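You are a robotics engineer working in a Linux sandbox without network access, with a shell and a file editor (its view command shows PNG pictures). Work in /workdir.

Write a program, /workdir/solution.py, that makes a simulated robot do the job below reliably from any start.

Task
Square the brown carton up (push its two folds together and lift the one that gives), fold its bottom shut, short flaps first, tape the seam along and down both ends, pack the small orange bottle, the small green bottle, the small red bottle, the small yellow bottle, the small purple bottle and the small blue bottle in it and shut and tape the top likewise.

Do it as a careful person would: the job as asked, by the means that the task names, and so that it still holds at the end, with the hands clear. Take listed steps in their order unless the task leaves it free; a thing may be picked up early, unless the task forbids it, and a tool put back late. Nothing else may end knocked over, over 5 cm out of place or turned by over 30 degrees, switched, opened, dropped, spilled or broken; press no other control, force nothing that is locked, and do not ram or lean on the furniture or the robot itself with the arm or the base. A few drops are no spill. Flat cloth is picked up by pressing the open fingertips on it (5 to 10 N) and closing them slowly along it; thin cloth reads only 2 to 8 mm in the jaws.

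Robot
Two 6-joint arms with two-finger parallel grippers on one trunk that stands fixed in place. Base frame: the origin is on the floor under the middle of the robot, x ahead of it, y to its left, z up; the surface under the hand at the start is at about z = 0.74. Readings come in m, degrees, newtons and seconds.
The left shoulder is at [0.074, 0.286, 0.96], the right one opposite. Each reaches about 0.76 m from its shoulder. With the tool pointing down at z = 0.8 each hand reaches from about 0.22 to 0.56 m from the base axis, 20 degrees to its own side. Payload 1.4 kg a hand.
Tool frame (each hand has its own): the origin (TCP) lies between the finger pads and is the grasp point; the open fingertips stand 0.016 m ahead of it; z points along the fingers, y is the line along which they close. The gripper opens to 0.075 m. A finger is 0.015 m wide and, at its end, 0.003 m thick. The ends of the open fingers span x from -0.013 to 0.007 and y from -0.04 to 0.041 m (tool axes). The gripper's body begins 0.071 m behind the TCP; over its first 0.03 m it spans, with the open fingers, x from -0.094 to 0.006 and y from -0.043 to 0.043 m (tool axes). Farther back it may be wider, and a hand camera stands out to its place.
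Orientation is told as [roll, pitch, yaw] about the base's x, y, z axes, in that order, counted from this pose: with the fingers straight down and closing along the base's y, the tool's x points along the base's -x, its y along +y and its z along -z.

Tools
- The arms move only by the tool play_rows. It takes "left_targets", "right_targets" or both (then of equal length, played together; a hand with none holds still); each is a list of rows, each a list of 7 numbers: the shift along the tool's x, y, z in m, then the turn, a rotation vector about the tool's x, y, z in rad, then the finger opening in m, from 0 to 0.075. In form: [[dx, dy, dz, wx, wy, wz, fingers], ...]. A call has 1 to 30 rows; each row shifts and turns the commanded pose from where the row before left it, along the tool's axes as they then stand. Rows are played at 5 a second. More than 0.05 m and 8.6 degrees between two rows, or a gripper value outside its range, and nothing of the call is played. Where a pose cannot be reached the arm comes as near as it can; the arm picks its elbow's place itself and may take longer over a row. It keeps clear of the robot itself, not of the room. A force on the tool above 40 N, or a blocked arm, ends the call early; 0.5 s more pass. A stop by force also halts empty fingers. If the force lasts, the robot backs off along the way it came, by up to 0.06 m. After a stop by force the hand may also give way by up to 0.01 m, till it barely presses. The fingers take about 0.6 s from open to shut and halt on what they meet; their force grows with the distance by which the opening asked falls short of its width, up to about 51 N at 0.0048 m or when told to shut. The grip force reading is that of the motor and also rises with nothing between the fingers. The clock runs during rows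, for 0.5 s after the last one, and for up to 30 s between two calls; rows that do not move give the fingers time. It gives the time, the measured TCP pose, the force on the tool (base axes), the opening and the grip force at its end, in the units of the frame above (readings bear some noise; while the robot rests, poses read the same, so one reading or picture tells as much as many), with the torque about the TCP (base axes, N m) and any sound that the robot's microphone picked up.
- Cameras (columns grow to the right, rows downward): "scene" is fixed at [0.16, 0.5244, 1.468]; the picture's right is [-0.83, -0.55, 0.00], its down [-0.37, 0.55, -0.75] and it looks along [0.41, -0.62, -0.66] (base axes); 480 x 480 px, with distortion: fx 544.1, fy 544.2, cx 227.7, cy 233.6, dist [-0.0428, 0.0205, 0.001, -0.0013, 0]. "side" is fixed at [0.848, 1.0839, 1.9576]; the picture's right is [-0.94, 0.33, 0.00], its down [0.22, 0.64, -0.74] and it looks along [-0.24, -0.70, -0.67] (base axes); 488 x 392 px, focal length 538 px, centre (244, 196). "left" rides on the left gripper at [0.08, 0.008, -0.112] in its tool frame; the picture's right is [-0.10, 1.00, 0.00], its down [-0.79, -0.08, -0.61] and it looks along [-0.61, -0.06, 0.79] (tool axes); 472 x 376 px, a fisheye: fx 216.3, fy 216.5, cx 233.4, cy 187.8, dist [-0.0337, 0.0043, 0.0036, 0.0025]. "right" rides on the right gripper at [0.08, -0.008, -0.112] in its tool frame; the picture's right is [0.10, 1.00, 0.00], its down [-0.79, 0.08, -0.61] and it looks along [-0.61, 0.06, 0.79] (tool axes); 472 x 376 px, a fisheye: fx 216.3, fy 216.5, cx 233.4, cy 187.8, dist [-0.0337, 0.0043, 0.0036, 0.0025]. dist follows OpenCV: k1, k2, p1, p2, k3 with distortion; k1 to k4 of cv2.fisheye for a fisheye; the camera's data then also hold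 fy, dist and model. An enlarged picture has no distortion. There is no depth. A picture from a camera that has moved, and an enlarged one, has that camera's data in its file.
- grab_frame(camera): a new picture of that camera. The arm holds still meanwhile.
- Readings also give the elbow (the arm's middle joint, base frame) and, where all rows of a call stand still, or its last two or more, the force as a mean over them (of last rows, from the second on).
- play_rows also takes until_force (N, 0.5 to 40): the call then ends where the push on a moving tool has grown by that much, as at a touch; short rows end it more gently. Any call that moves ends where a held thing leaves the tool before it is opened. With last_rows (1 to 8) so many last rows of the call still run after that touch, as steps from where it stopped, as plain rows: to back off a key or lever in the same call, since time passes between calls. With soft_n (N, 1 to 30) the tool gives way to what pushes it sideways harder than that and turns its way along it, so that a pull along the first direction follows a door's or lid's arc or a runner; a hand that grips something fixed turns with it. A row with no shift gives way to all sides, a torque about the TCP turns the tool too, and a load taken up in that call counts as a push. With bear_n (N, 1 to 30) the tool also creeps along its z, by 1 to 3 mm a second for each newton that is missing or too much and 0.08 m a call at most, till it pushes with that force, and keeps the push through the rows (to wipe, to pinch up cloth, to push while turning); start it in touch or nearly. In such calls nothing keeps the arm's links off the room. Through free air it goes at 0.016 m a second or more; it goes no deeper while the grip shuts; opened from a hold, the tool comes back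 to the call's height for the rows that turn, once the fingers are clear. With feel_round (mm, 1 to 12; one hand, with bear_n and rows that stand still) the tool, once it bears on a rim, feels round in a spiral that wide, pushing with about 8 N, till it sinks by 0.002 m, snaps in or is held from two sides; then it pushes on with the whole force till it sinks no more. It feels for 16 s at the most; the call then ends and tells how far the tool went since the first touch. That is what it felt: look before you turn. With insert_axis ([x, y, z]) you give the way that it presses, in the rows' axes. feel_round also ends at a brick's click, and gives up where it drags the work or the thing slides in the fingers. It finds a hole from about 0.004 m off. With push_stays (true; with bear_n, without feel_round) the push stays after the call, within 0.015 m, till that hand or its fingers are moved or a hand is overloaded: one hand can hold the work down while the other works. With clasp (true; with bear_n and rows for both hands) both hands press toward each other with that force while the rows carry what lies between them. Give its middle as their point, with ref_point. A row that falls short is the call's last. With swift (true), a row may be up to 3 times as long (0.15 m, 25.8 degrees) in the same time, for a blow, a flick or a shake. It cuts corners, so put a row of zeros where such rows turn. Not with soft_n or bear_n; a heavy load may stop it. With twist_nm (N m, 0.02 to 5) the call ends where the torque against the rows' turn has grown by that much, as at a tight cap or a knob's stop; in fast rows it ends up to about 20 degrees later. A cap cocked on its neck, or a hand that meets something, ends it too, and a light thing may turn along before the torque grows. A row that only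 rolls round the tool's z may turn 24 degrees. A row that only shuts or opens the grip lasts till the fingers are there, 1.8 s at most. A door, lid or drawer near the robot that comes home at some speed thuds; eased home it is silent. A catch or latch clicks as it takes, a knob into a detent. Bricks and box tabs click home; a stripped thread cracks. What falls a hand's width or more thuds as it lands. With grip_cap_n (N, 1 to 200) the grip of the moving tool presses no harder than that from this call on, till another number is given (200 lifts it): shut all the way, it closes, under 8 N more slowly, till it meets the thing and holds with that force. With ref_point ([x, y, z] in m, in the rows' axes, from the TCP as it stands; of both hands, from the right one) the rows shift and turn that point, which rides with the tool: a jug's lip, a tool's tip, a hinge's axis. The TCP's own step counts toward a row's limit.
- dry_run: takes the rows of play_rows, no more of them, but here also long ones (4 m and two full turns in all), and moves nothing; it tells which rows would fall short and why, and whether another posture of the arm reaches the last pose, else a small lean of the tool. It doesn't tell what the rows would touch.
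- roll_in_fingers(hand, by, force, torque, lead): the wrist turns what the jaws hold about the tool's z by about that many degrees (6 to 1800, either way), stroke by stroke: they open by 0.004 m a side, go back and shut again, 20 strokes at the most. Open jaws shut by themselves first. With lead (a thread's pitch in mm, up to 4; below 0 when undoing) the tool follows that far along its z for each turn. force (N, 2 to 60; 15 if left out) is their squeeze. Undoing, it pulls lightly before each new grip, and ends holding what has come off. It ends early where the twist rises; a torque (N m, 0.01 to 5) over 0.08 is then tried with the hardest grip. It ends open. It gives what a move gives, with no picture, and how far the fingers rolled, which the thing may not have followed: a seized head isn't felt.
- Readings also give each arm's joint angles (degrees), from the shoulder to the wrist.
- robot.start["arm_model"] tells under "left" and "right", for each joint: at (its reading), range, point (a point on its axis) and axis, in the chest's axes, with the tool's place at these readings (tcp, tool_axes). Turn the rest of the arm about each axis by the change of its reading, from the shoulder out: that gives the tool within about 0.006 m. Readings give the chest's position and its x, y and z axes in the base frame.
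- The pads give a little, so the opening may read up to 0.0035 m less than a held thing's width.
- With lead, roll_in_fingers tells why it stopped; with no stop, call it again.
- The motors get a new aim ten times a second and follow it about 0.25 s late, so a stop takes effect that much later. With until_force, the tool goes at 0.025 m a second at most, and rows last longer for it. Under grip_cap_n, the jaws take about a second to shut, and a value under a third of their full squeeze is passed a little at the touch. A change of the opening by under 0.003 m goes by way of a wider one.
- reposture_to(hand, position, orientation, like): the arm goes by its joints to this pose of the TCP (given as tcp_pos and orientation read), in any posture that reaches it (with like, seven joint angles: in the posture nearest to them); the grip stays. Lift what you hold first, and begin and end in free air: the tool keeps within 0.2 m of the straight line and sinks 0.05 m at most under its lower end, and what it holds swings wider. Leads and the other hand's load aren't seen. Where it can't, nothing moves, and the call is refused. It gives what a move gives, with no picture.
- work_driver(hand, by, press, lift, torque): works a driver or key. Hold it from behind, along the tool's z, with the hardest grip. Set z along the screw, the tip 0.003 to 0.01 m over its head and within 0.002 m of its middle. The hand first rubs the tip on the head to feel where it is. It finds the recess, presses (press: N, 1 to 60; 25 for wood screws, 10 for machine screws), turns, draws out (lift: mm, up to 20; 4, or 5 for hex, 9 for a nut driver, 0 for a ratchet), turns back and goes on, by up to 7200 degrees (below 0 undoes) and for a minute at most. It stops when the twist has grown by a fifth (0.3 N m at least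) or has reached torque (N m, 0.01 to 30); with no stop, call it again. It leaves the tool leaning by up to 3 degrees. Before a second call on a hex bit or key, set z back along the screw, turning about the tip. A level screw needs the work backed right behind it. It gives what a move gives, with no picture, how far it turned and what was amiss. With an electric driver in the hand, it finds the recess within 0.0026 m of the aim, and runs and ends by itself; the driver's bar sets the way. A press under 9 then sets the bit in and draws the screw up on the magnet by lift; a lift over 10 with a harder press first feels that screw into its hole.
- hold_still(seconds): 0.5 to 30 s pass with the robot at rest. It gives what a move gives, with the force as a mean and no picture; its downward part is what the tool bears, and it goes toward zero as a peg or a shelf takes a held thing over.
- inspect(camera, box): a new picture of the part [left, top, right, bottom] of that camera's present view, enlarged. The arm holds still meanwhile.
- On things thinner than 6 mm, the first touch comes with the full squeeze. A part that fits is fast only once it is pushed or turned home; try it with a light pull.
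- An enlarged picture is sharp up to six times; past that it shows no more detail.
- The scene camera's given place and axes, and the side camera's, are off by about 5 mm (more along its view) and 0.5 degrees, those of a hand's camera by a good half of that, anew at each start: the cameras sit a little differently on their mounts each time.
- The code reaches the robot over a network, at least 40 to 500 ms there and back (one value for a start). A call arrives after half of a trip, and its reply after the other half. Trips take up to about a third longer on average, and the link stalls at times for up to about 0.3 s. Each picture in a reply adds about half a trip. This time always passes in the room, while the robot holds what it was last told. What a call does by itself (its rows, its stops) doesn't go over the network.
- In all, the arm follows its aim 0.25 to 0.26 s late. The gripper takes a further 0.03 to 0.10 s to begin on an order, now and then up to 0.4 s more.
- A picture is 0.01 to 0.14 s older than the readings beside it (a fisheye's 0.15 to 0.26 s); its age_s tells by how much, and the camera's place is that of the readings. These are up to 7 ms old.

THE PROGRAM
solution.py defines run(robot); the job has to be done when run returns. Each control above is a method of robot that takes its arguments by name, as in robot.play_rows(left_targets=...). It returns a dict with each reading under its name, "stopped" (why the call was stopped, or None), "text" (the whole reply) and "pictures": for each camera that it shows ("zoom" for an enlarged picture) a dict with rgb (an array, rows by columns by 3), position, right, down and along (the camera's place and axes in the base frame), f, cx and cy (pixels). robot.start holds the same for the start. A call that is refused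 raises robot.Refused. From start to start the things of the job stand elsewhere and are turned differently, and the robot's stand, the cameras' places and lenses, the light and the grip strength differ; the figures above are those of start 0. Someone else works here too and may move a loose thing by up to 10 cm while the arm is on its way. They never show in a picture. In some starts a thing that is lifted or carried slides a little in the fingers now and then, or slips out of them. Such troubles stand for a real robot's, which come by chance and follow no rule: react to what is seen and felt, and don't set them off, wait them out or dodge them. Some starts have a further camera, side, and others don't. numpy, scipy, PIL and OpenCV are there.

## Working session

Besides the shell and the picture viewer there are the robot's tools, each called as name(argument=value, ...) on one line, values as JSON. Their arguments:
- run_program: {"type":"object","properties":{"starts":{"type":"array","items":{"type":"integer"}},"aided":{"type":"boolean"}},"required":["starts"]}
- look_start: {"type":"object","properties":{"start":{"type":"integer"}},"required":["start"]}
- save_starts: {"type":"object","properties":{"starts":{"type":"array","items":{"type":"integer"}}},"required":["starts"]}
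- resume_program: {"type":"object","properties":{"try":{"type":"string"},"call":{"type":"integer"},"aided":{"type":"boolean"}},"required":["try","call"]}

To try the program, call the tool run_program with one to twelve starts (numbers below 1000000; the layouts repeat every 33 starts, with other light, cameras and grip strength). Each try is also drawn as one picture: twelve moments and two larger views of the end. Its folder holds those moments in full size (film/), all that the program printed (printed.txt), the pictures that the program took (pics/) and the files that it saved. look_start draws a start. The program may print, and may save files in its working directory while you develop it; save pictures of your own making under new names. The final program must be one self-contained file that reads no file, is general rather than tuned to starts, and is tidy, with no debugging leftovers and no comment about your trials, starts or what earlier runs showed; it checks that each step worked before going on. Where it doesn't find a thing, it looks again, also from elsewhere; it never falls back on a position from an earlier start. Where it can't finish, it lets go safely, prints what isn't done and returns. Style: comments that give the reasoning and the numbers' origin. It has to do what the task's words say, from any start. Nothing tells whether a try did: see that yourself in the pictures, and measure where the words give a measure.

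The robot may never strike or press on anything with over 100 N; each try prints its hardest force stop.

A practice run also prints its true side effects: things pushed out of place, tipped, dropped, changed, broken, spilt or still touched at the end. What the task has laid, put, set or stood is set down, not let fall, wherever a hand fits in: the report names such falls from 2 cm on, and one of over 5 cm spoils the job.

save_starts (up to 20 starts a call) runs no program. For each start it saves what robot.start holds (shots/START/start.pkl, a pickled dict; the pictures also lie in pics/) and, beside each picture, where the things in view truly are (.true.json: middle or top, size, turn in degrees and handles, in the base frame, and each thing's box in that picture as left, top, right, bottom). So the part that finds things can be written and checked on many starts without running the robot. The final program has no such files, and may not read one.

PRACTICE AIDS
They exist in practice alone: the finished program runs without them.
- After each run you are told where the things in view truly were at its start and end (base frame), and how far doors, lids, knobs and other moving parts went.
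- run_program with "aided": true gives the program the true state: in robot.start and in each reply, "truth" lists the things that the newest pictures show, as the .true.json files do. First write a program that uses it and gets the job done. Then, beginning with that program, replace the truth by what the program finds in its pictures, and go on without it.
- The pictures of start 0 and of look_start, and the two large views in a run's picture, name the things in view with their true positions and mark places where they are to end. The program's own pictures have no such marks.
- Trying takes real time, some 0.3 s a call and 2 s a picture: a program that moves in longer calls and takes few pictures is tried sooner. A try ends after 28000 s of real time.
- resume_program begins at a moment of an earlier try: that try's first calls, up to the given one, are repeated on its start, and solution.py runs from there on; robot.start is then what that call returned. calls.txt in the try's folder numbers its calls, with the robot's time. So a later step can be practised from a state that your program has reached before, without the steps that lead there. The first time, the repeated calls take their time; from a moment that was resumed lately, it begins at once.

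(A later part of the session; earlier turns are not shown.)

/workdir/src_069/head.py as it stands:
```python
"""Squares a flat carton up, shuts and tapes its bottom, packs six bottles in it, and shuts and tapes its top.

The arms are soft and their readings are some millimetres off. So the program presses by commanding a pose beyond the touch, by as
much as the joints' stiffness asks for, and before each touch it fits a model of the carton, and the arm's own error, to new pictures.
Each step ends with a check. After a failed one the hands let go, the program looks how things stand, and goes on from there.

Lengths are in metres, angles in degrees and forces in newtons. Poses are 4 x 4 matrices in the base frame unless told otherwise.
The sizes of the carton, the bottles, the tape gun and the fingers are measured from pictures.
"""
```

```bash
cd /workdir; for f in base.py job1.py job2.py see.py gun.py dbg.py devrun.py head.py main.py; do cp src_067/$f src/$f; done; sed -n 30,600p src/base.py
```

```text
def pose(p, R=None):
    T = np.eye(4)
    T[:3, 3] = p
    if R is not None:
        T[:3, :3] = R
    return T


def inv(T):
    return pose(-T[:3, :3].T @ T[:3, 3], T[:3, :3].T)


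def apply(T, P):
    return np.asarray(P, float) @ T[:3, :3].T + T[:3, 3]


def shifted(T, d):
    return pose(T[:3, 3] + d, T[:3, :3])


def turned(T, point, axis, deg):
    R = rot(axis, deg)
    return pose(point + R @ (T[:3, 3] - point), R @ T[:3, :3])


def axes(z, x=None, y=None):
    z = unit(z)
    if y is None:
        y = unit(np.cross(z, x))
        return np.column_stack([np.cross(y, z), y, z])
    x = unit(np.cross(y, z))
    return np.column_stack([x, np.cross(z, x), z])


def rotvec(R):
    return Rotation.from_matrix(R).as_rotvec()


def blend(A, B, s):
    w = rotvec(A[:3, :3].T @ B[:3, :3])
    return pose((1 - s) * A[:3, 3] + s * B[:3, 3], A[:3, :3] @ Rotation.from_rotvec(s * w).as_matrix())


def gap(A, B):
    return np.linalg.norm(A[:3, 3] - B[:3, 3]), np.degrees(np.linalg.norm(rotvec(A[:3, :3].T @ B[:3, :3])))


def wrap(deg):
    return (deg + 180.0) % 360.0 - 180.0


def level(v):
    return v * vec(1, 1, 0)


def yaw_of(T):
    return atan2d(T[1, 0], T[0, 0])


def cosd(a):
    return np.cos(np.radians(a))


def sind(a):
    return np.sin(np.radians(a))


def atan2d(a, b):
    return np.degrees(np.arctan2(a, b))


# Arm lengths, from the joint points in robot.start["arm_model"].
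UPPER, FORE, WRIST, FORE_BEND = 0.264, 0.2523, 0.074, 13.76
WRIST_TO_TCP = vec(0.044, 0.0, 0.1665)
LIMITS = np.array([[-148, 173], [-88, 118], [16, 175], [-88, 88], [2, 178], [-118, 118]], float)
# The fingertips and the hand's camera, in the tool's axes.
TIP, EYE = vec(0.0, 0.0, 0.016), vec(0.08, 0.0, -0.112)


def ik(hand, T):
    """The six joint angles for a tool pose. Beyond the arm's reach the elbow's angle runs out of its range, so margin() notices it."""
    s = SIDE[hand]
    R = T[:3, :3]
    w = T[:3, 3] - R @ WRIST_TO_TCP - vec(0.06, 0.3 * s, 0.96)
    az = atan2d(w[1], w[0])
    out, nrm = vec(cosd(az), sind(az), 0), vec(-sind(az), cosd(az), 0)
    z = R[:, 2]
    elev = atan2d(z[2], z @ out)
    if elev > 90:
        elev -= 360
    side = np.degrees(np.arcsin(np.clip(z @ nrm, -1, 1)))
    r, h = w @ out - 0.02 - WRIST * cosd(elev), w[2] - WRIST * sind(elev)
    c = (r * r + h * h - UPPER ** 2 - FORE ** 2) / (2 * UPPER * FORE)
    bend = np.degrees(np.arccos(np.clip(c, -1, 1)))
    up = atan2d(h, r) + atan2d(FORE * sind(bend), UPPER + FORE * cosd(bend))
    j2, j3 = 90 - up, bend + FORE_BEND
    x0 = sind(elev) * out - cosd(elev) * Z
    roll = atan2d(np.cross(x0, R[:, 0]) @ z, x0 @ R[:, 0])
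    return vec(-s * az, j2, j3 - 300 * max(c - 1, 0), 90 - j2 - j3 - elev, 90 + s * side, -s * roll)


def fk(hand, q, points=False):
    """The tool pose for six joint angles, and if asked for, the places of shoulder, elbow, wrist and the wrist's centre."""
    s = SIDE[hand]
    az = -s * q[0]
    out, nrm = vec(cosd(az), sind(az), 0), vec(-sind(az), cosd(az), 0)

    def way(e):
        return cosd(e) * out + sind(e) * Z

    elev = 90 - q[1] - q[2] - q[3]
    sh = vec(0.06, 0.3 * s, 0.96) + 0.02 * out
    el = sh + UPPER * way(90 - q[1])
    wr = el + FORE * way(90 + FORE_BEND - q[1] - q[2])
    w = wr + WRIST * way(elev)
    side = s * (q[4] - 90)
    z = cosd(side) * way(elev) + sind(side) * nrm
    x0 = way(elev - 90)
    x = cosd(q[5]) * x0 - s * sind(q[5]) * np.cross(z, x0)
    R = np.column_stack([x, np.cross(z, x), z])
    T = pose(w + R @ WRIST_TO_TCP, R)
    return (T, np.array([sh, el, wr, w])) if points else T


def margin(hand, T):
    """How many degrees the joints are from their limits. A wrist or camera near the shoulder's axis counts as a limit too."""
    q, aside = ik(hand, T), np.hypot(*(apply(T, [-WRIST_TO_TCP, EYE])[:, :2] - (0.06, 0.3 * SIDE[hand])).T) - (0.12, 0.1)
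    bend = q[2] - LIMITS[2, 0]
    return min((q - LIMITS[:, 0]).min(), (LIMITS[:, 1] - q).min(), 400 * aside.min(), max(bend, 0) ** 2 / 45)


# A finger as balls (x, z, radius): its straight front edge, and its back, which stops a flap along a slope of 47 degrees.
FINGER_BALLS = [(0.0, 0.012, 0.004), (-0.002, -0.012, 0.007), (-0.005, -0.036, 0.011), (-0.008, -0.06, 0.014),
                (-0.019, -0.008, 0.007), (-0.033, -0.023, 0.009), (-0.047, -0.038, 0.011), (-0.062, -0.056, 0.013)]


def gripper(hand, opening):
    """Balls (x, y, z, radius) that cover the fingers, their racks, the motor and the camera, in the tool's axes."""
    balls = [(x, s * (opening / 2 + 0.7 * r), z, r) for x, z, r in FINGER_BALLS for s in (-1, 1)]
    balls += [(x, s * (0.045 - opening / 4), -0.085, 0.016) for x in (-0.01, -0.044, -0.078) for s in (-1, 1)]
    balls += [(-0.044, 0, z, 0.031) for z in (-0.11, -0.14, -0.17)]
    return balls + [(0.02, 0, -0.122, 0.008), (0.05, 0, -0.122, 0.008), (0.08, 0.008 * SIDE[hand], -0.112, 0.018)]


def body(hand, T, opening=0.0, held=()):
    """Balls (centres, radii) that cover the hand and the arm."""
    balls = np.array([*gripper(hand, opening), *held])
    shoulder, elbow, wrist, centre = fk(hand, ik(hand, T), True)[1]
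    across = unit(np.cross(shoulder - vec(0.06, 0.3 * SIDE[hand], 0.96), Z))
    knee = elbow + 0.06 * rot(across, 90 - FORE_BEND) @ unit(wrist - elbow)
    motor = centre + 0.066 * np.cross(across, unit(centre - wrist))
    arm = np.vstack([np.linspace(wrist, motor, 3)[1:], np.linspace(wrist, knee, 6), np.linspace(elbow, shoulder, 5)[:3]])
    return np.vstack([apply(T, balls[:, :3]), arm]), np.r_[balls[:, 3], 0.036, 0.036, np.linspace(0.036, 0.07, 6), np.full(3, 0.06)]


def tool(back, left, yaw):
    """The tool's axes when it is turned by yaw and its wrist then leans back (to the robot) and to the left."""
    return Rotation.from_rotvec(np.radians([-left, -back, 0])).as_matrix() @ rot(Z, yaw) @ DOWN


def bearing(hand, p):
    return atan2d(p[1] - 0.3 * SIDE[hand], p[0] - 0.06)


def reaching(hand, p, lean, turn=0.0):
    """The tool's axes when it leans from p toward its own shoulder, which gives it the longest reach."""
    return rot(Z, bearing(hand, p) + turn) @ tool(lean, 0, 0)


# The table, the plate that the arms stand on, the mast between them, and the side on which the table stands against a wall.
FIXED = [(pose(vec(0.7, 0, TABLE - 0.1)), vec(0.5, 1, 0.1)), (pose(vec(0, 0, 0.88)), vec(0.145, 0.45, 0.03)),
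         (pose(vec(0, 0, 1.3)), vec(0.06, 0.06, 0.5)), (pose(vec(0.5, -0.7, 1)), vec(1, 0.2, 1))]


def room(balls, solids):
    """The least distance between balls and boxes (pose, half sizes)."""
    least = 1.0
    for T, half in solids:
        d = np.abs(apply(inv(T), balls[0])) - half
        least = min(least, (np.linalg.norm(np.maximum(d, 0), axis=1) + np.minimum(d.max(1), 0) - balls[1]).min())
    return least


def apart(a, b):
    return (np.linalg.norm(a[0][:, None] - b[0], axis=2) - a[1][:, None] - b[1]).min()


def at(p, R, ref=TIP):
    """The tool pose that has the tool's point ref at p."""
    return pose(np.asarray(p, float) - R @ ref, R)


def project(cam, P):
    """The pixels at which a camera shows the points P, by OpenCV's lens models."""
    d = np.asarray(P, float) - cam["position"]
    x, y, z = d @ cam["right"], d @ cam["down"], d @ cam["along"]
    if cam.get("model") == "fisheye":
        r = np.maximum(np.hypot(x, y), 1e-9)
        t, k = np.arctan2(r, z), cam["dist"]
        s = t * (1 + k[0] * t ** 2 + k[1] * t ** 4 + k[2] * t ** 6 + k[3] * t ** 8) / r
        a, b = x * s, y * s
    else:
        z = np.maximum(z, 1e-3)
        a, b = x / z, y / z
        if cam.get("model") == "radial":
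            k1, k2, p1, p2, k3 = cam["dist"]
            r2 = a * a + b * b
            s = 1 + k1 * r2 + k2 * r2 ** 2 + k3 * r2 ** 3
            a, b = a * s + 2 * p1 * a * b + p2 * (r2 + 2 * a * a), b * s + p1 * (r2 + 2 * b * b) + 2 * p2 * a * b
    return np.stack([cam["f"] * a + cam["cx"], cam.get("fy", cam["f"]) * b + cam["cy"]], -1)


# Joint stiffness (N m / rad) and the lag that friction causes (degrees), from command against reading.
STIFF = vec(80, 80, 80, 10, 10, 10)
LAG = vec(0.37, 1.05, 0.95, 1.15, 0.9, 0.7)
# How fast that lag builds up with a joint's speed (s), and the step of each joint in one row of free travel (degrees).
CREEP = vec(6, 10, 8, 3, 4, 2.5)
STRIDE = vec(4.5, 4, 5, 7, 7, 7.5)
NONE = np.zeros(3)


def jacobian(hand, q, ref=TIP):
    T, (shoulder, elbow, wrist, centre) = fk(hand, q, True)
    s, p = SIDE[hand], apply(T, ref)
    across = vec(sind(s * q[0]), cosd(q[0]), 0)
    turns = np.array([-s * Z, across, across, across, s * np.cross(unit(centre - wrist), across), -s * T[:3, 2]])
    return np.cross(turns, p - np.array([vec(0.06, 0.3 * s, 0), shoulder, elbow, wrist, centre, centre])).T


def strides(a, b):
    return np.linspace(a, b, int(1.99 + np.abs((a - b) / STRIDE).max()))[1:]


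def threaded(first, last, lack, most):
    """The stops on a way through a narrow gap, or None. Two trees of ways grow from its ends till they meet, content with less and less room."""
    trees, chance = ([[first]], [[last]]), np.random.default_rng(0)

    def clear(q):
        return lack(q) < slack

    def grow(tree, aim):
        way = min(tree, key=lambda way: np.linalg.norm((way[-1] - aim) / STRIDE))
        for q in itertools.takewhile(clear, strides(way[-1], aim)):
            way = way + [q]
            tree.append(way)
        return way

    for n, slack in enumerate(np.arange(0.002, most, 4e-6)):
        tree, other = trees[n % 2], trees[1 - n % 2]
        a = grow(tree, tree[chance.integers(len(tree))][-1] + chance.normal(size=6) * STRIDE * chance.choice((1, 3)))
        b = grow(other, a[-1])
        if np.allclose(a[-1], b[-1]):
            ahead, stops = b + a[::-1] if n % 2 else a + b[::-1], []
            while len(ahead) > 1:
                ahead = ahead[next(k for k in range(len(ahead) - 1, 0, -1) if k == 1 or all(map(clear, strides(ahead[0], ahead[k])))):]
                stops.append(ahead[0])
            return stops


class Trouble(Exception):
    """A step did not work."""


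class Arms:
    """Moves the soft arms. goal is where a hand is meant to be, cmd what the robot has been told, and off the error of the joints' readings."""

    def __init__(self, robot):
        self.robot = robot
        self.last = robot.start if "left_tcp_pos" in robot.start else robot.hold_still(seconds=0.5)
        self.cmd, self.goal, self.push, self.lead, self.trim = {}, {}, {}, {}, {}
        self.grip = {h: OPEN if self.width(h) > 0.07 else 0.0 for h in HANDS}
        self.things, self.heard, self.stale, self.rests = list, "", set(), {}
        self.sag = {h: np.zeros(6) for h in HANDS}
        self.off = {h: np.zeros(6) for h in HANDS}
        self.load = {h: (0.0, NONE) for h in HANDS}
        self.point = {h: TIP for h in HANDS}
        self.held = {h: np.zeros((0, 4)) for h in HANDS}
        self.rebase(*HANDS)

    def rebase(self, *hands):
        for h in hands:
            self.cmd[h], self.goal[h] = self.reading(h), self.read(h)
            self.push[h], self.trim[h], self.lead[h] = NONE, NONE, np.zeros(6)
        self.stale.update(hands)

    def anchor(self, hand):
        """Rows are steps from the commanded pose, which is not told, and which a stop changes. This sets it to where the hand is."""
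        self.stale.discard(hand)
        here, (position, orientation, joints) = self.reading(hand), (self.last[hand + k] for k in ("_tcp_pos", "_orientation", "_joint angles"))
        with contextlib.suppress(self.robot.Refused):
            self.last, self.cmd[hand] = self.robot.reposture_to(hand=hand, position=position, orientation=orientation, like=joints), here
            print("   anchored", hand, self.robot.n, np.round(gap(here, self.reading(hand)), 3), self.last["stopped"])  # DBG

    def reading(self, hand):
        return pose(self.last[hand + "_tcp_pos"], Rotation.from_euler("xyz", self.last[hand + "_orientation"], degrees=True).as_matrix() @ DOWN)

    def read(self, hand):
        return fk(hand, ik(hand, self.reading(hand)) + self.off[hand])

    def correct(self, hand, off):
        """Takes a new estimate of how far the joints truly are from their readings; the arm stays where it is."""
        self.goal[hand] = fk(hand, ik(hand, self.goal[hand]) + off - self.off[hand])
        self.off[hand] = off

    def tip(self, hand):
        return apply(self.read(hand), self.point[hand])

    def miss(self, hand):
        return apply(self.goal[hand], self.point[hand]) - self.tip(hand)

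    def width(self, hand):
        return self.last[hand + "_grip_width"]

    def force(self, hand):
        return np.array(self.last.get(hand + "_mean force", self.last[hand + "_ft_force"]))

    def command(self, hand, T, push, most=17.0):
        """The pose to command so that the hand gets to T and pushes there, in spite of sag, friction and its load."""
        q = ik(hand, T)
        step = q - ik(hand, self.goal[hand])
        if np.abs(step).max() > 1e-6:
            self.lead[hand] = np.clip(step / 0.2 * CREEP, -LAG, LAG)
        self.goal[hand], self.push[hand] = T, push
        weight, middle = self.load[hand]
        torque = jacobian(hand, q, self.point[hand]).T @ push + jacobian(hand, q, middle)[2] * weight
        aim, ahead = ik(hand, shifted(T, self.trim[hand])) - self.off[hand], self.lead[hand] + self.sag[hand] + np.degrees(torque / STIFF)
        # A tool that stays 20 degrees behind its command is taken for blocked.
        twist = gap(fk(hand, aim), fk(hand, aim + ahead))[1]
        self.twist = max(getattr(self, "twist", 0), twist)  # DBG
        return fk(hand, np.clip(aim + ahead * most / max(twist, most), *LIMITS.T))

    def parted(self, aims, least):
        """The aims, moved till they have the least gaps to the other arm and to the robot's body, and the gaps that they have."""
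        for _ in range(4):
            balls = {h: body(h, aims.get(h, self.cmd[h]), self.grip[h]) for h in HANDS}
            gaps, moves = np.ones(2), {h: NONE for h in aims}
            for h in aims:
                P, radii = balls[h]
                stand = np.vstack([P.clip(T[:3, 3] - half, T[:3, 3] + half) for T, half in FIXED[1:3]]), 0.0
                for k, (Q, others) in enumerate((balls[HANDS[h == "left"]], stand)):
                    d = np.linalg.norm(P[:, None] - Q, axis=2) - radii[:, None] - others
                    i, j = np.unravel_index(d.argmin(), d.shape)
                    gaps[k] = min(gaps[k], d[i, j])
                    moves[h] = moves[h] + unit(P[i] - Q[j] + 1e-6) * max(least[k] - d[i, j], 0) / (1 if k else len(aims))
            if (gaps > least - 0.001).all():
                break
            self.parting = np.maximum(getattr(self, "parting", 0), least - gaps)  # DBG
            aims = {h: shifted(T, moves[h]) for h, T in aims.items()}
        return aims, gaps

    def rows(self, steps, least):
        """The rows for as many steps as fit into one call, the commands at their end, the step of each row, and the least gaps."""
        rows, cmd, owners, nearest = {h + "_targets": [] for h in steps[0][0]}, dict(self.cmd), [], 1.0
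        for i, (aims, openings) in enumerate(steps):
            aims, gaps = self.parted(aims, least)
            parts = 1 + int(max((gap(cmd[h], aims[h]) / vec(0.049, 8.5)).max() for h in aims))
            if parts + len(owners) > 30:
                break
            owners, nearest = owners + [i] * parts, np.minimum(nearest, gaps)
            for h in aims:
                for T in [blend(cmd[h], aims[h], (k + 1) / parts) for k in range(parts)]:
                    D, cmd[h] = inv(cmd[h]) @ T, T
                    rows[h + "_targets"].append([float(a) for a in (*D[:3, 3], *rotvec(D[:3, :3]), openings[h])])
        return rows, cmd, owners, nearest

    def eased(self, hand, path):
        """Draws a long last row out, so that the arm does not swing past its end and stick there."""
        before, (T, opening, push) = path[-2][0] if len(path) > 1 else self.goal[hand], path[-1]
        step = np.abs(ik(hand, T) - ik(hand, before)).max()
        shares = (0.5, 0.78, 0.92, 1) if step > 2.5 else (0.55, 0.85, 1) if step > 0.8 else (1,)
        return path[:-1] + [(blend(before, T, s), opening, push) for s in shares]

    def play(self, paths, twist=17.0):
        """paths: {hand: [(pose, opening, push), ...]}, one entry a row."""
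        paths, steps, done, least = {h: self.eased(h, p) for h, p in paths.items()}, [], 0, vec(-0.008, 0.002)
        for h, p in paths.items():  # DBG
            T = min((r[0] for r in p), key=lambda T: margin(h, T))  # DBG
            if margin(h, T) < -1: print("   limit", h, ik(h, T).round())  # DBG
        for i in range(max(map(len, paths.values()))):
            row = {h: path[min(i, len(path) - 1)] for h, path in paths.items()}
            self.grip.update({h: opening for h, (_, opening, _) in row.items()})
            steps.append(({h: self.command(h, T, push, twist) for h, (T, _, push) in row.items()}, dict(self.grip)))
        if self.twist > 17: print('   twist', self.robot.n + 1, round(self.twist)); self.twist = 0  # DBG
        while done < len(steps):
            rows, cmd, owners, nearest = self.rows(steps[done:], least)
            # The robot keeps the commanded poses clear of itself, though a hand that presses never gets to its own.
            answer = self.robot.dry_run(**rows)["text"] if nearest.min() < 0.05 else ""
            met = np.array(["other arm" in answer, "robot's body" in answer]) & (least < 0.05)
            if met.any():
                least = np.where(met, np.maximum(least, nearest) + 0.006, least)
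                continue
            if np.any(getattr(self, 'parting', 0)): print('   parted', self.robot.n + 1, np.round(self.parting * 1000), np.round(least * 1000)); self.parting = 0  # DBG
            self.last, self.cmd = self.robot.play_rows(**rows), cmd
            self.heard += "".join(re.findall(r"\brip\b|\bsnap\b", " ".join(re.findall("heard.*", self.last["text"]))))
            stop = self.last["stopped"]
            if stop or "out of reach" in self.last["text"]: print("!!", self.robot.n, (stop or "")[:120], [l[:6] + l[50:] for l in self.last["text"].split("\n") if "reach" in l], nearest)  # DBG
            if stop or "out of reach" in self.last["text"]:
                self.stale.update(HANDS)
            if stop:
                # A stop takes the push off both hands. One that presses may be taken for blocked, and then goes on more gently.
                row = re.search(r"row (\d+).*blocked", stop)
                if row and twist > 13 and any(self.push[h].any() for h in paths):
                    self.cmd, done = {h: self.reading(h) for h in HANDS}, done + owners[int(row.group(1)) - 1]
                    later = {h: paths.get(h, [])[done:] or [(self.goal[h], self.grip[h], self.push[h])] for h in HANDS}
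                    return self.play({h: [(*p[0][:2], s * p[0][2]) for s in (0.4, 0.7)] + p for h, p in later.items()}, twist - 2)
                self.rebase(*HANDS)
                raise Trouble(stop.split("): ")[-1].split(";")[0])
            if any(float(m) > 0.015 or float(deg) > 8 for m, deg in re.findall(r"short by ([\d.]+) m and ([\d.]+)", self.last["text"])):
                pushes = dict(self.push)
                self.rebase(*paths)
                self.cmd.update({h: self.command(h, self.goal[h], pushes[h]) for h in paths})
                raise Trouble("a pose was out of reach")
            done += owners[-1] + 1

    def path(self, hand, goals=None, grip=None, push=NONE, speed=0.15, spin=40.0):
        """Rows of 0.2 s on straight lines through the goals, over which the hand's push changes to push."""
        T, poses, F = self.goal[hand], [], pose(self.point[hand])
        for G in [T] if goals is None else [goals] if isinstance(goals, np.ndarray) else goals:
            d, a = gap(T, G)
            n = 1 + int(max(d / (0.2 * speed), a / (0.2 * spin), 0 if poses else np.linalg.norm(push - self.push[hand]) / 3))
            poses += [blend(T @ F, G @ F, (i + 1) / n) @ inv(F) for i in range(n)]
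            T = G
        pushes = np.linspace(self.push[hand], push, len(poses) + 1)[1:]
        return [(T, self.grip[hand] if grip is None else grip, f) for T, f in zip(poses, pushes)]

    def freedom(self, hand, opening):
        """A function that tells how far a pose is from the things, from the other arm and from the joints' limits."""
        other = HANDS[hand == "left"]
        # A hand that presses is commanded well beyond its true place, and the robot guards the commanded place too.
        arm = [np.concatenate(both) for both in zip(*(body(other, T[other], self.grip[other], self.held[other]) for T in (self.goal, self.cmd)))]
        things = self.things()

        def free(T):
            balls = body(hand, T, opening, self.held[hand])
            return vec(room(balls, things), room(balls, FIXED), apart(balls, arm) - 0.01, margin(hand, T) / 250)

        return free

    def travel(self, hand, G, grip=None):
        """Goes to G through free air, by a short detour that keeps clear of the things and the other arm."""
        if hand in self.stale:
            self.anchor(hand)
        S, self.trim[hand] = self.goal[hand], NONE
        self.grip[hand] = min(self.grip[hand], OPEN if grip is None else grip)
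        free = self.freedom(hand, self.grip[hand])
        ends, chance = [(T, free(T) - 0.003) for T in (S, G)], np.random.default_rng(0)
        first, last = ik(hand, S), ik(hand, G)

        def way(via):
            stops = [first, *via, last]
            return [q for a, b in zip(stops, stops[1:]) for q in strides(a, b)] or [last]

        def lack(q):
            # Close to the two ends no more room is asked for than they have themselves.
            T = fk(hand, q)
            return (np.min([f + 0.25 * gap(T, E)[0] for E, f in ends], axis=0).clip(max=0.025) - free(T)).max()

        def cost(via, bound):
            length, worst = np.linalg.norm(np.diff([first, *via, last], axis=0) / STRIDE, axis=1).sum(), 0.0
            for q in sorted(way(via), key=lambda q: chance.random()):
                worst = max(worst, lack(q))
                if length + 5000 * worst > bound:
                    break
            return length + 5000 * worst, worst, via

        def exits(T):
            ways = [ik(hand, shifted(T, d)) for d in (NONE, -0.06 * T[:3, 2], 0.06 * Z, 0.13 * Z, 0.1 * Z - 0.06 * T[:3, 2])]
            return [(q, q - vec(outward, 0, 0, 0, 0, 0)) for outward in (0, 25, 50) for q in ways]

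        best = (1e9,)
        for via in [p + q[::-1] for p in exits(S) for q in exits(G)]:
            best = min(best, cost(np.array(via), best[0]), key=lambda c: c[0])
        for n in range(600):
            if best[1] < n * 1e-5:
                break
            via = best[2] + chance.normal(size=6) * STRIDE * chance.choice((0.5, 1.5, 4)) * chance.choice(2, (4, 1))
            best = min(best, cost(via, best[0]), key=lambda c: c[0])
        via = best[1] > 0.008 and threaded(first, last, lack, min(best[1] - 0.002, 0.018)) or best[2]
        if best[1] > 0.004: print("   tight travel", hand, round(best[1] * 1000), round(max(map(lack, way(via))) * 1000), len(way(via)), [(f * 1000).round() for _, f in ends])  # DBG
        rows = [(fk(hand, q), self.grip[hand], NONE) for q in way(via)]
        self.play({hand: rows if grip is None else self.eased(hand, rows) + [(G, grip, NONE)]})
        self.learn(hand)

    def move(self, hand, goals=None, **how):
        return self.play({hand: self.path(hand, goals, **how)})

    def both(self, left, right, pushes=(NONE, NONE), grips=(None, None), **how):
        return self.play({h: self.path(h, G, g, f, **how) for h, G, g, f in zip(HANDS, (left, right), grips, pushes)})

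    def follow(self, paths, *steered, normal=NONE):
        """Plays the paths, then adds to the steered hands' aim what they have stayed short of it, except along normal."""
        self.play(paths)
        for h in steered:
            trim = self.trim[h] + 0.7 * self.miss(h)
            self.trim[h] = np.clip(trim - (trim @ normal) * normal, -0.025, 0.025)

    def fingers(self, hand, opening):
        self.play({hand: [(self.goal[hand], opening, self.push[hand])]})
        return self.width(hand)

    def ease_off(self, *hands):
        """Takes the push off where the hand is: a fingertip that is lifted while it still sticks drags the carton along."""
        for h in hands:
            self.goal[h], self.trim[h] = shifted(self.goal[h], -self.miss(h)), NONE
        self.play({h: self.path(h) for h in hands})

    def carry(self, hand, balls=np.zeros((0, 4)), point=TIP, weight=0.0, middle=NONE):
        """Notes what the hand holds (nothing, if nothing is given), in the tool's axes."""
        self.held[hand], self.point[hand], self.load[hand] = balls, point, (weight, middle)

    def behind(self, hand):
        return ik(hand, self.goal[hand]) - ik(hand, self.read(hand))

    def learn(self, hand):
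        """After a move through free air: what the joints have stayed off their goal is their sag in this posture."""
        # Sag and friction leave 2 degrees. Twice that means that the robot has cut a row short, as it does near its limits.
        if np.abs(self.behind(hand)).max() > 4:
            self.anchor(hand)
            self.fingers(hand, self.grip[hand])
        self.sag[hand] = np.clip(self.sag[hand] + 0.7 * self.behind(hand), -3, 3)

    def settle(self, hand, within=0.002):
        """Brings a free hand onto its goal, by leading each joint with nearly the lag that its friction causes."""
        for slack in (1, 1, 1, 2, 2):
            self.learn(hand)
            if np.linalg.norm(self.miss(hand)) < slack * within:
                return
            e = self.behind(hand)
            self.lead[hand] = np.where(np.abs(e) > 0.15 * vec(1, 1, 1, 2, 2, 4), 0.85 * np.sign(e) * LAG, 0.5 * self.lead[hand])
            self.fingers(hand, self.grip[hand])
```

```bash
cd /workdir; cat tools/dev; cat src/devrun.py; cat src/dbg.py
```

```text
#!/bin/bash
# dev [STOP]: build the practice program
cd /workdir; sed -i "s/^STOP = .*/STOP = ${1:-99}/" src/devrun.py; tools/mk base.py see.py dbg.py job1.py job2.py devrun.py


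def run(robot):
    robot, A, S, first = begin(robot)
    names = ['%d%s' % (i, s.__name__) for i, (_, s) in enumerate(STEPS)]
    try:
        for name, (_, step) in list(zip(names, STEPS))[int(''.join(c for c in first if c.isdigit())) if first else 0:STOP]:
            mark(A, name)
            if not achieved(step, A, S): print('GAVE UP'); return
            if 990 <= STARTNO < 1980: return topple(A, S)
            if 3000 <= STARTNO < 3100 and step in (square_up, pack):
                if not worked(upset, A, S): let_go(A, S); take_stock(A, S)
        mark(A, '%dnext' % min(STOP, len(STEPS)))
    except Exception as t:
        import traceback; print('CRASH', traceback.format_exc()); troubled(A)
def upset(A, S):
    if not S.packed:
        pinch_raised(A, S); T = A.goal['right']; U = shifted(turned(T, S.rim[:3, 3], Z, 25 * (-1) ** STARTNO), vec(-0.01, 0.03, 0)); A.move('right', U, speed=0.05); S.rim = U @ inv(T) @ S.rim
        let_go(A, S); take_stock(A, S); S.angles[0] = 82; print('UPSET'); square_up(A, S)
    arrange(A, S)
    for hand, flap in zip(HANDS, (LEFT, RIGHT)): spread(A, S, hand, flap)
def topple(A, S):
    """Practice for raise_bottle: lets bottles go, tilted, a little above the table."""
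    r = np.random.default_rng(STARTNO)
    for colour in sorted(HUES, key=lambda c: reach('right', S.bottles[c]))[1:4]:
        mark(A, '0topple'); take_bottle(A, S, colour, dict.fromkeys((40,), 0.02)); free = A.freedom('right', 0.04); T = shifted(A.goal['right'], 0.04 * Z); T0 = T
        T = max((pose(vec(.06 + .59 * cosd(b), -.3 + .59 * sind(b), T[2, 3]), rot(Z, b - bearing('right', T[:3, 3])) @ T[:3, :3]) for b in range(-8, 35, 3)), key=lambda T: min(free(T)[:3])); A.travel('right', T)
        U = max((turned(T, T[:3, 3], rot(Z, bearing('right', T[:3, 3]) + r.uniform(-30, 30) + 180 * r.integers(2)) @ X, 40) for _ in range(5)), key=lambda U: min(free(U).min(), 0.015))
        A.move('right', [T, U]); A.fingers('right', 0.06); A.carry('right'); A.robot.hold_still(seconds=2); rest(A, 'right')
        if not achieved(find_bottles, A, S): print('GAVE UP'); return
STOP = 99


# ---- practice helpers ----
import pickle, time
np.set_printoptions(precision=4, suppress=True, linewidth=200)
TRUTH = {}
def truth(r):
    for t in r.get('truth', []): TRUTH.pop(t['name'], None); TRUTH[t['name']] = t
    return {t['name']: t for t in r.get('truth', [])}
def zoom(robot, cam, P, half=0.15):
    c = robot.start['pictures'].get(cam) if cam in ('scene', 'side') else None
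    if c is None:
        c = CAMS.get(cam) if cam in ('scene', 'side') else None
    if c is None:
        c = CAMS[cam] = robot.grab_frame(camera=cam)['pictures'][cam]
    q = project(c, P); h = c['f'] * half / np.linalg.norm(np.asarray(P) - c['position'])
    H, W = c['rgb'].shape[:2]
    q = np.clip(q, h, [W - h, H - h])
    r = robot.inspect(camera=cam, box=[int(max(q[0] - h, 0)), int(max(q[1] - h, 0)), int(min(q[0] + h, W)), int(min(q[1] + h, H))])
    return r
CAMS = {}
def state(A, tag='', hands=HANDS, r=None):
    t = TRUTH
    s = '%s #%d' % (tag, A.robot.n)
    for h in hands:
        e = -A.miss(h) * 1000
        w = np.degrees(rotvec(A.read(h)[:3, :3] @ A.goal[h][:3, :3].T))
        s += ' | %s e(%.0f %.0f %.0f; %.0f %.0f %.0f) F(%.1f %.1f %.1f) w%.1f' % (h[0], *e, *w, *A.force(h), A.width(h) * 1000)
    c = truth(A.last).get('brown carton')
    if c: s += ' | C %s y%.0f t%.0f' % (c['centre'], c.get('yaw', 999), c.get('tilt', 999))
    for n, v in sorted(truth(A.last).items()):
        if 'wall' in n and ' W' not in s: s += ' W%.0f' % (180 - v['now'] if 'back' in n else v['now'])
        if 'flap' in n and abs(v['now']) > 2: s += ' %s%.0f' % (''.join(w[0] for w in n.split()[2:]).replace('bf', 'B').replace('tf', 'T'), v['now'])
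    g = t.get('blue tape gun')
    if g and abs(g['centre'][2] - 0.769) > 0.001: s += ' | G %s y%.0f t%.0f' % (g['centre'], g['yaw'], g['tilt'])
    for l in A.last['text'].split('\n'):
        if not l.startswith(('left_', 'right_', 'chest', 'time_s', 'stop', 'left hand out', 'right hand out')) and 'joints allow' not in l: s += '\n      > ' + l
    print(s)
import os
RUNNO = int(os.path.basename(os.getcwd()).split('_')[0]) if '/runs/' in os.getcwd() else 0
STARTNO = int(os.getcwd().split('start')[-1].split('_')[0]) if RUNNO else 0
VAR = STARTNO // 33 % 4
class Logged:
    def __init__(s, robot):
        s.r = robot; s.start = robot.start; s.Refused = robot.Refused; s.f = open('log.pkl', 'wb'); s.A = s.S = None; s.n = 0; s.stage = None
    def __getattr__(s, name):
        def call(**k):
            r = getattr(s.r, name)(**k); s.n += 1
            truth(r)
            pickle.dump(dict(name=name, args=k, n=s.n, wall=time.time(), stage=s.stage, reply={a: b for a, b in r.items() if a != 'pictures'}, arms=s.A and {k: v for k, v in vars(s.A).items() if k not in ('robot', 'last', 'things')}, truth=TRUTH, sight=s.S and {k: v for k, v in vars(s.S).items() if k not in ('arms', 'views')}), s.f); s.f.flush()
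            return r
        return call
def begin(robot):
    import json, glob
    for f in glob.glob('/workdir/shots/%d/pics/*.true.json' % (STARTNO % 33)): truth({'truth': json.load(open(f))['things']})
    robot = Logged(robot); truth(robot.start); robot.A = Arms(robot); robot.S = Sight(robot.A); first = None
    if robot.start['time_s'] > 0:
        for p in sorted(glob.glob('/workdir/runs/*_start%d/marks.pkl' % STARTNO)):
            for l in pickle.load(open(p, 'rb')):
                if abs(l['time'] - robot.start['time_s']) < 2.5 and np.abs(np.subtract(l['pos'], robot.start['left_tcp_pos'] + robot.start['right_tcp_pos'])).max() < 0.004:
                    vars(robot.A).update(l['arms']); TRUTH.update(l['truth']); vars(robot.S).update(l['sight']); robot.A.heard = ''; robot.S.packed = robot.S.packed if isinstance(robot.S.packed, dict) else dict.fromkeys(robot.S.packed, NONE); robot.n = l['n']; first = l['stage']
        for p in sorted(glob.glob('/workdir/runs/*_start%d/marks.pkl' % STARTNO))[::-1] if not first else ():
            f = open(p.replace('marks', 'log'), 'rb')
            while not first:
                try: l = pickle.load(f)
                except Exception: break
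                r = l['reply']
                if 'left_tcp_pos' in r and abs(r['time_s'] - robot.start['time_s']) < 2.5 and np.abs(np.subtract(r['left_tcp_pos'] + r['right_tcp_pos'], robot.start['left_tcp_pos'] + robot.start['right_tcp_pos'])).max() < 0.004:
                    vars(robot.A).update(l['arms']); TRUTH.update(l['truth']); vars(robot.S).update(l['sight']); robot.n = l['n']; robot.A.rebase(*HANDS)
                    first = [m for m in pickle.load(open(p, 'rb')) if m['n'] <= l['n']][-1]['stage'] + '!'
        assert first, 'no mark'
        robot.A.rests = rests(np.asarray(robot.S.picture('scene')['position']))
        if '!' in first: let_go(robot.A, robot.S); worked(take_stock, robot.A, robot.S)
    return robot, robot.A, robot.S, first
MARKS = []
def mark(A, stage):
    import copy
    r = A.robot; A.last = r.hold_still(seconds=0.5)
    MARKS.append(copy.deepcopy(dict(n=r.n, stage=stage, time=A.last['time_s'], pos=list(A.last['left_tcp_pos']) + list(A.last['right_tcp_pos']), truth=TRUTH,
        arms={k: v for k, v in vars(A).items() if k not in ('robot', 'last', 'things')}, sight={k: v for k, v in vars(r.S).items() if k != 'arms'})))
    pickle.dump(MARKS, open('marks.pkl', 'wb')); print('== %s @%d t=%.0f' % (stage, r.n, A.last['time_s']))
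def spotted(S, name, cam, seen):
    print('  spot#%d %s' % (S.arms.robot.n, name), *['%s(%.0f %.0f; %.2f)' % (c[0], *(p - TRUTH['small %s bottle' % c]['centre'])[:2] * 1000, s) for c, (p, s) in seen.items() if 'small %s bottle' % c in TRUTH])
import sys, builtins
_out = open('out.txt', 'w') if RUNNO else sys.stdout
def print(*a, **k): builtins.print(*a, **k, file=_out, flush=True)
MOCK = False

def skew(): return ([90] + [180 - v['now'] if 'back' in n else v['now'] for n, v in TRUTH.items() if 'wall' in n])[-1]
def rim():
    c = TRUTH['brown carton']; R = rot(Z, c['yaw']); w = skew()
    return pose(c['centre'] + R @ vec(0.055 * cosd(w), 0.0018 + 0.055 * sind(w), 0.0625), R)
def report(S, cams, good):
    W = S.solids(); c = TRUTH.get('brown carton', dict(centre=NONE, yaw=0)); T = min((W[6][0], W[9][0]), key=lambda T: np.linalg.norm(T[:3, 3] - c['centre']))
    print('  look#%d %s q%s K(%.3f %.3f %.3f; %.0f) %s err(%.0f %.0f %.0f; %.0f)' % (S.arms.robot.n, ''.join(n[0] for n in cams), np.round(good, 2), *S.rim[:3, 3], atan2d(S.rim[1, 0], S.rim[0, 0]), ' '.join('%.0f' % a for a in S.angles), *(T[:3, 3] - c['centre']) * 1000, wrap(2 * (atan2d(T[1, 0], T[0, 0]) - c['yaw'])) / 2),
          *[S.arms.off[n].round(1) for n in cams if n in HANDS])
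    s = np.linspace(-1, 1, 9); o = np.ones(9); P = np.vstack([np.c_[s, -o, o], np.c_[o, -o, -s], np.c_[-s, -o, -o], np.c_[-o, -o, s]])
    for n, cam in cams.items():
        cam = S.corrected(n, cam); im = cam['rgb'][:, :, ::-1].copy()
        for T, h in W: cv2.polylines(im, [((project(cam, apply(T, P * h)) - .5) * 16).astype(np.int32)], True, (0, 255, 0), 1, cv2.LINE_AA, 4)
        cv2.imwrite('L%03d_%s.png' % (S.arms.robot.n, n), cv2.addWeighted(im, 0.45, cam['rgb'][:, :, ::-1].copy(), 0.55, 0))
def viewpoint(A, hand, P, normal, n=1500):
    rng = np.random.default_rng(1); free = A.freedom(hand, 0.075); best = (-9, ik(hand, A.goal[hand]))
    for i in range(n):
        q = np.clip(best[1] + rng.normal(size=6) * rng.choice([5, 15, 40]), *LIMITS.T); T = fk(hand, q); d = apply(T, vec(0.08, 0, -0.112)) - P
        v = -unit(d) @ T[:3, :3]
        s = min(unit(d) @ normal, 0.75) + 3 * min(v @ vec(-0.2, 0, 0.98) - 0.85, 0) - 2 * abs(np.linalg.norm(d) - 0.2)
        if s > best[0] and free(T).min() > 0.03: best = s, q
    return fk(hand, best[1])
def folded(S, flap, end):
    if MOCK: return
    which = 'top' if S.packed else 'bottom'
    a = sorted(v['now'] for n, v in TRUTH.items() if which + ' flap' in n and (('left' in n or 'right' in n) == (flap < 3)))
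    if 'truth' in S.arms.last and a[flap % 2] < end - 22: raise Trouble('TRUE flap %d at %s' % (flap, a))
def stowed(S):
    print('   packed', *['%s(%.0f %.0f %.0f; t%.0f)' % (n.split()[1][0], *apply(inv(S.rim), v['centre']) * 1000, v.get('tilt', 0)) for n, v in TRUTH.items() if 'bottle' in n and np.abs(apply(inv(S.rim), v['centre'])[:2]).max() < 0.08])
def troubled(A):
    state(A, 'end')
    if not MOCK: zoom(A.robot, 'scene', vec(0.42, 0.03, 0.82), 0.22); A.robot.grab_frame(camera='left'); A.robot.grab_frame(camera='right')
```

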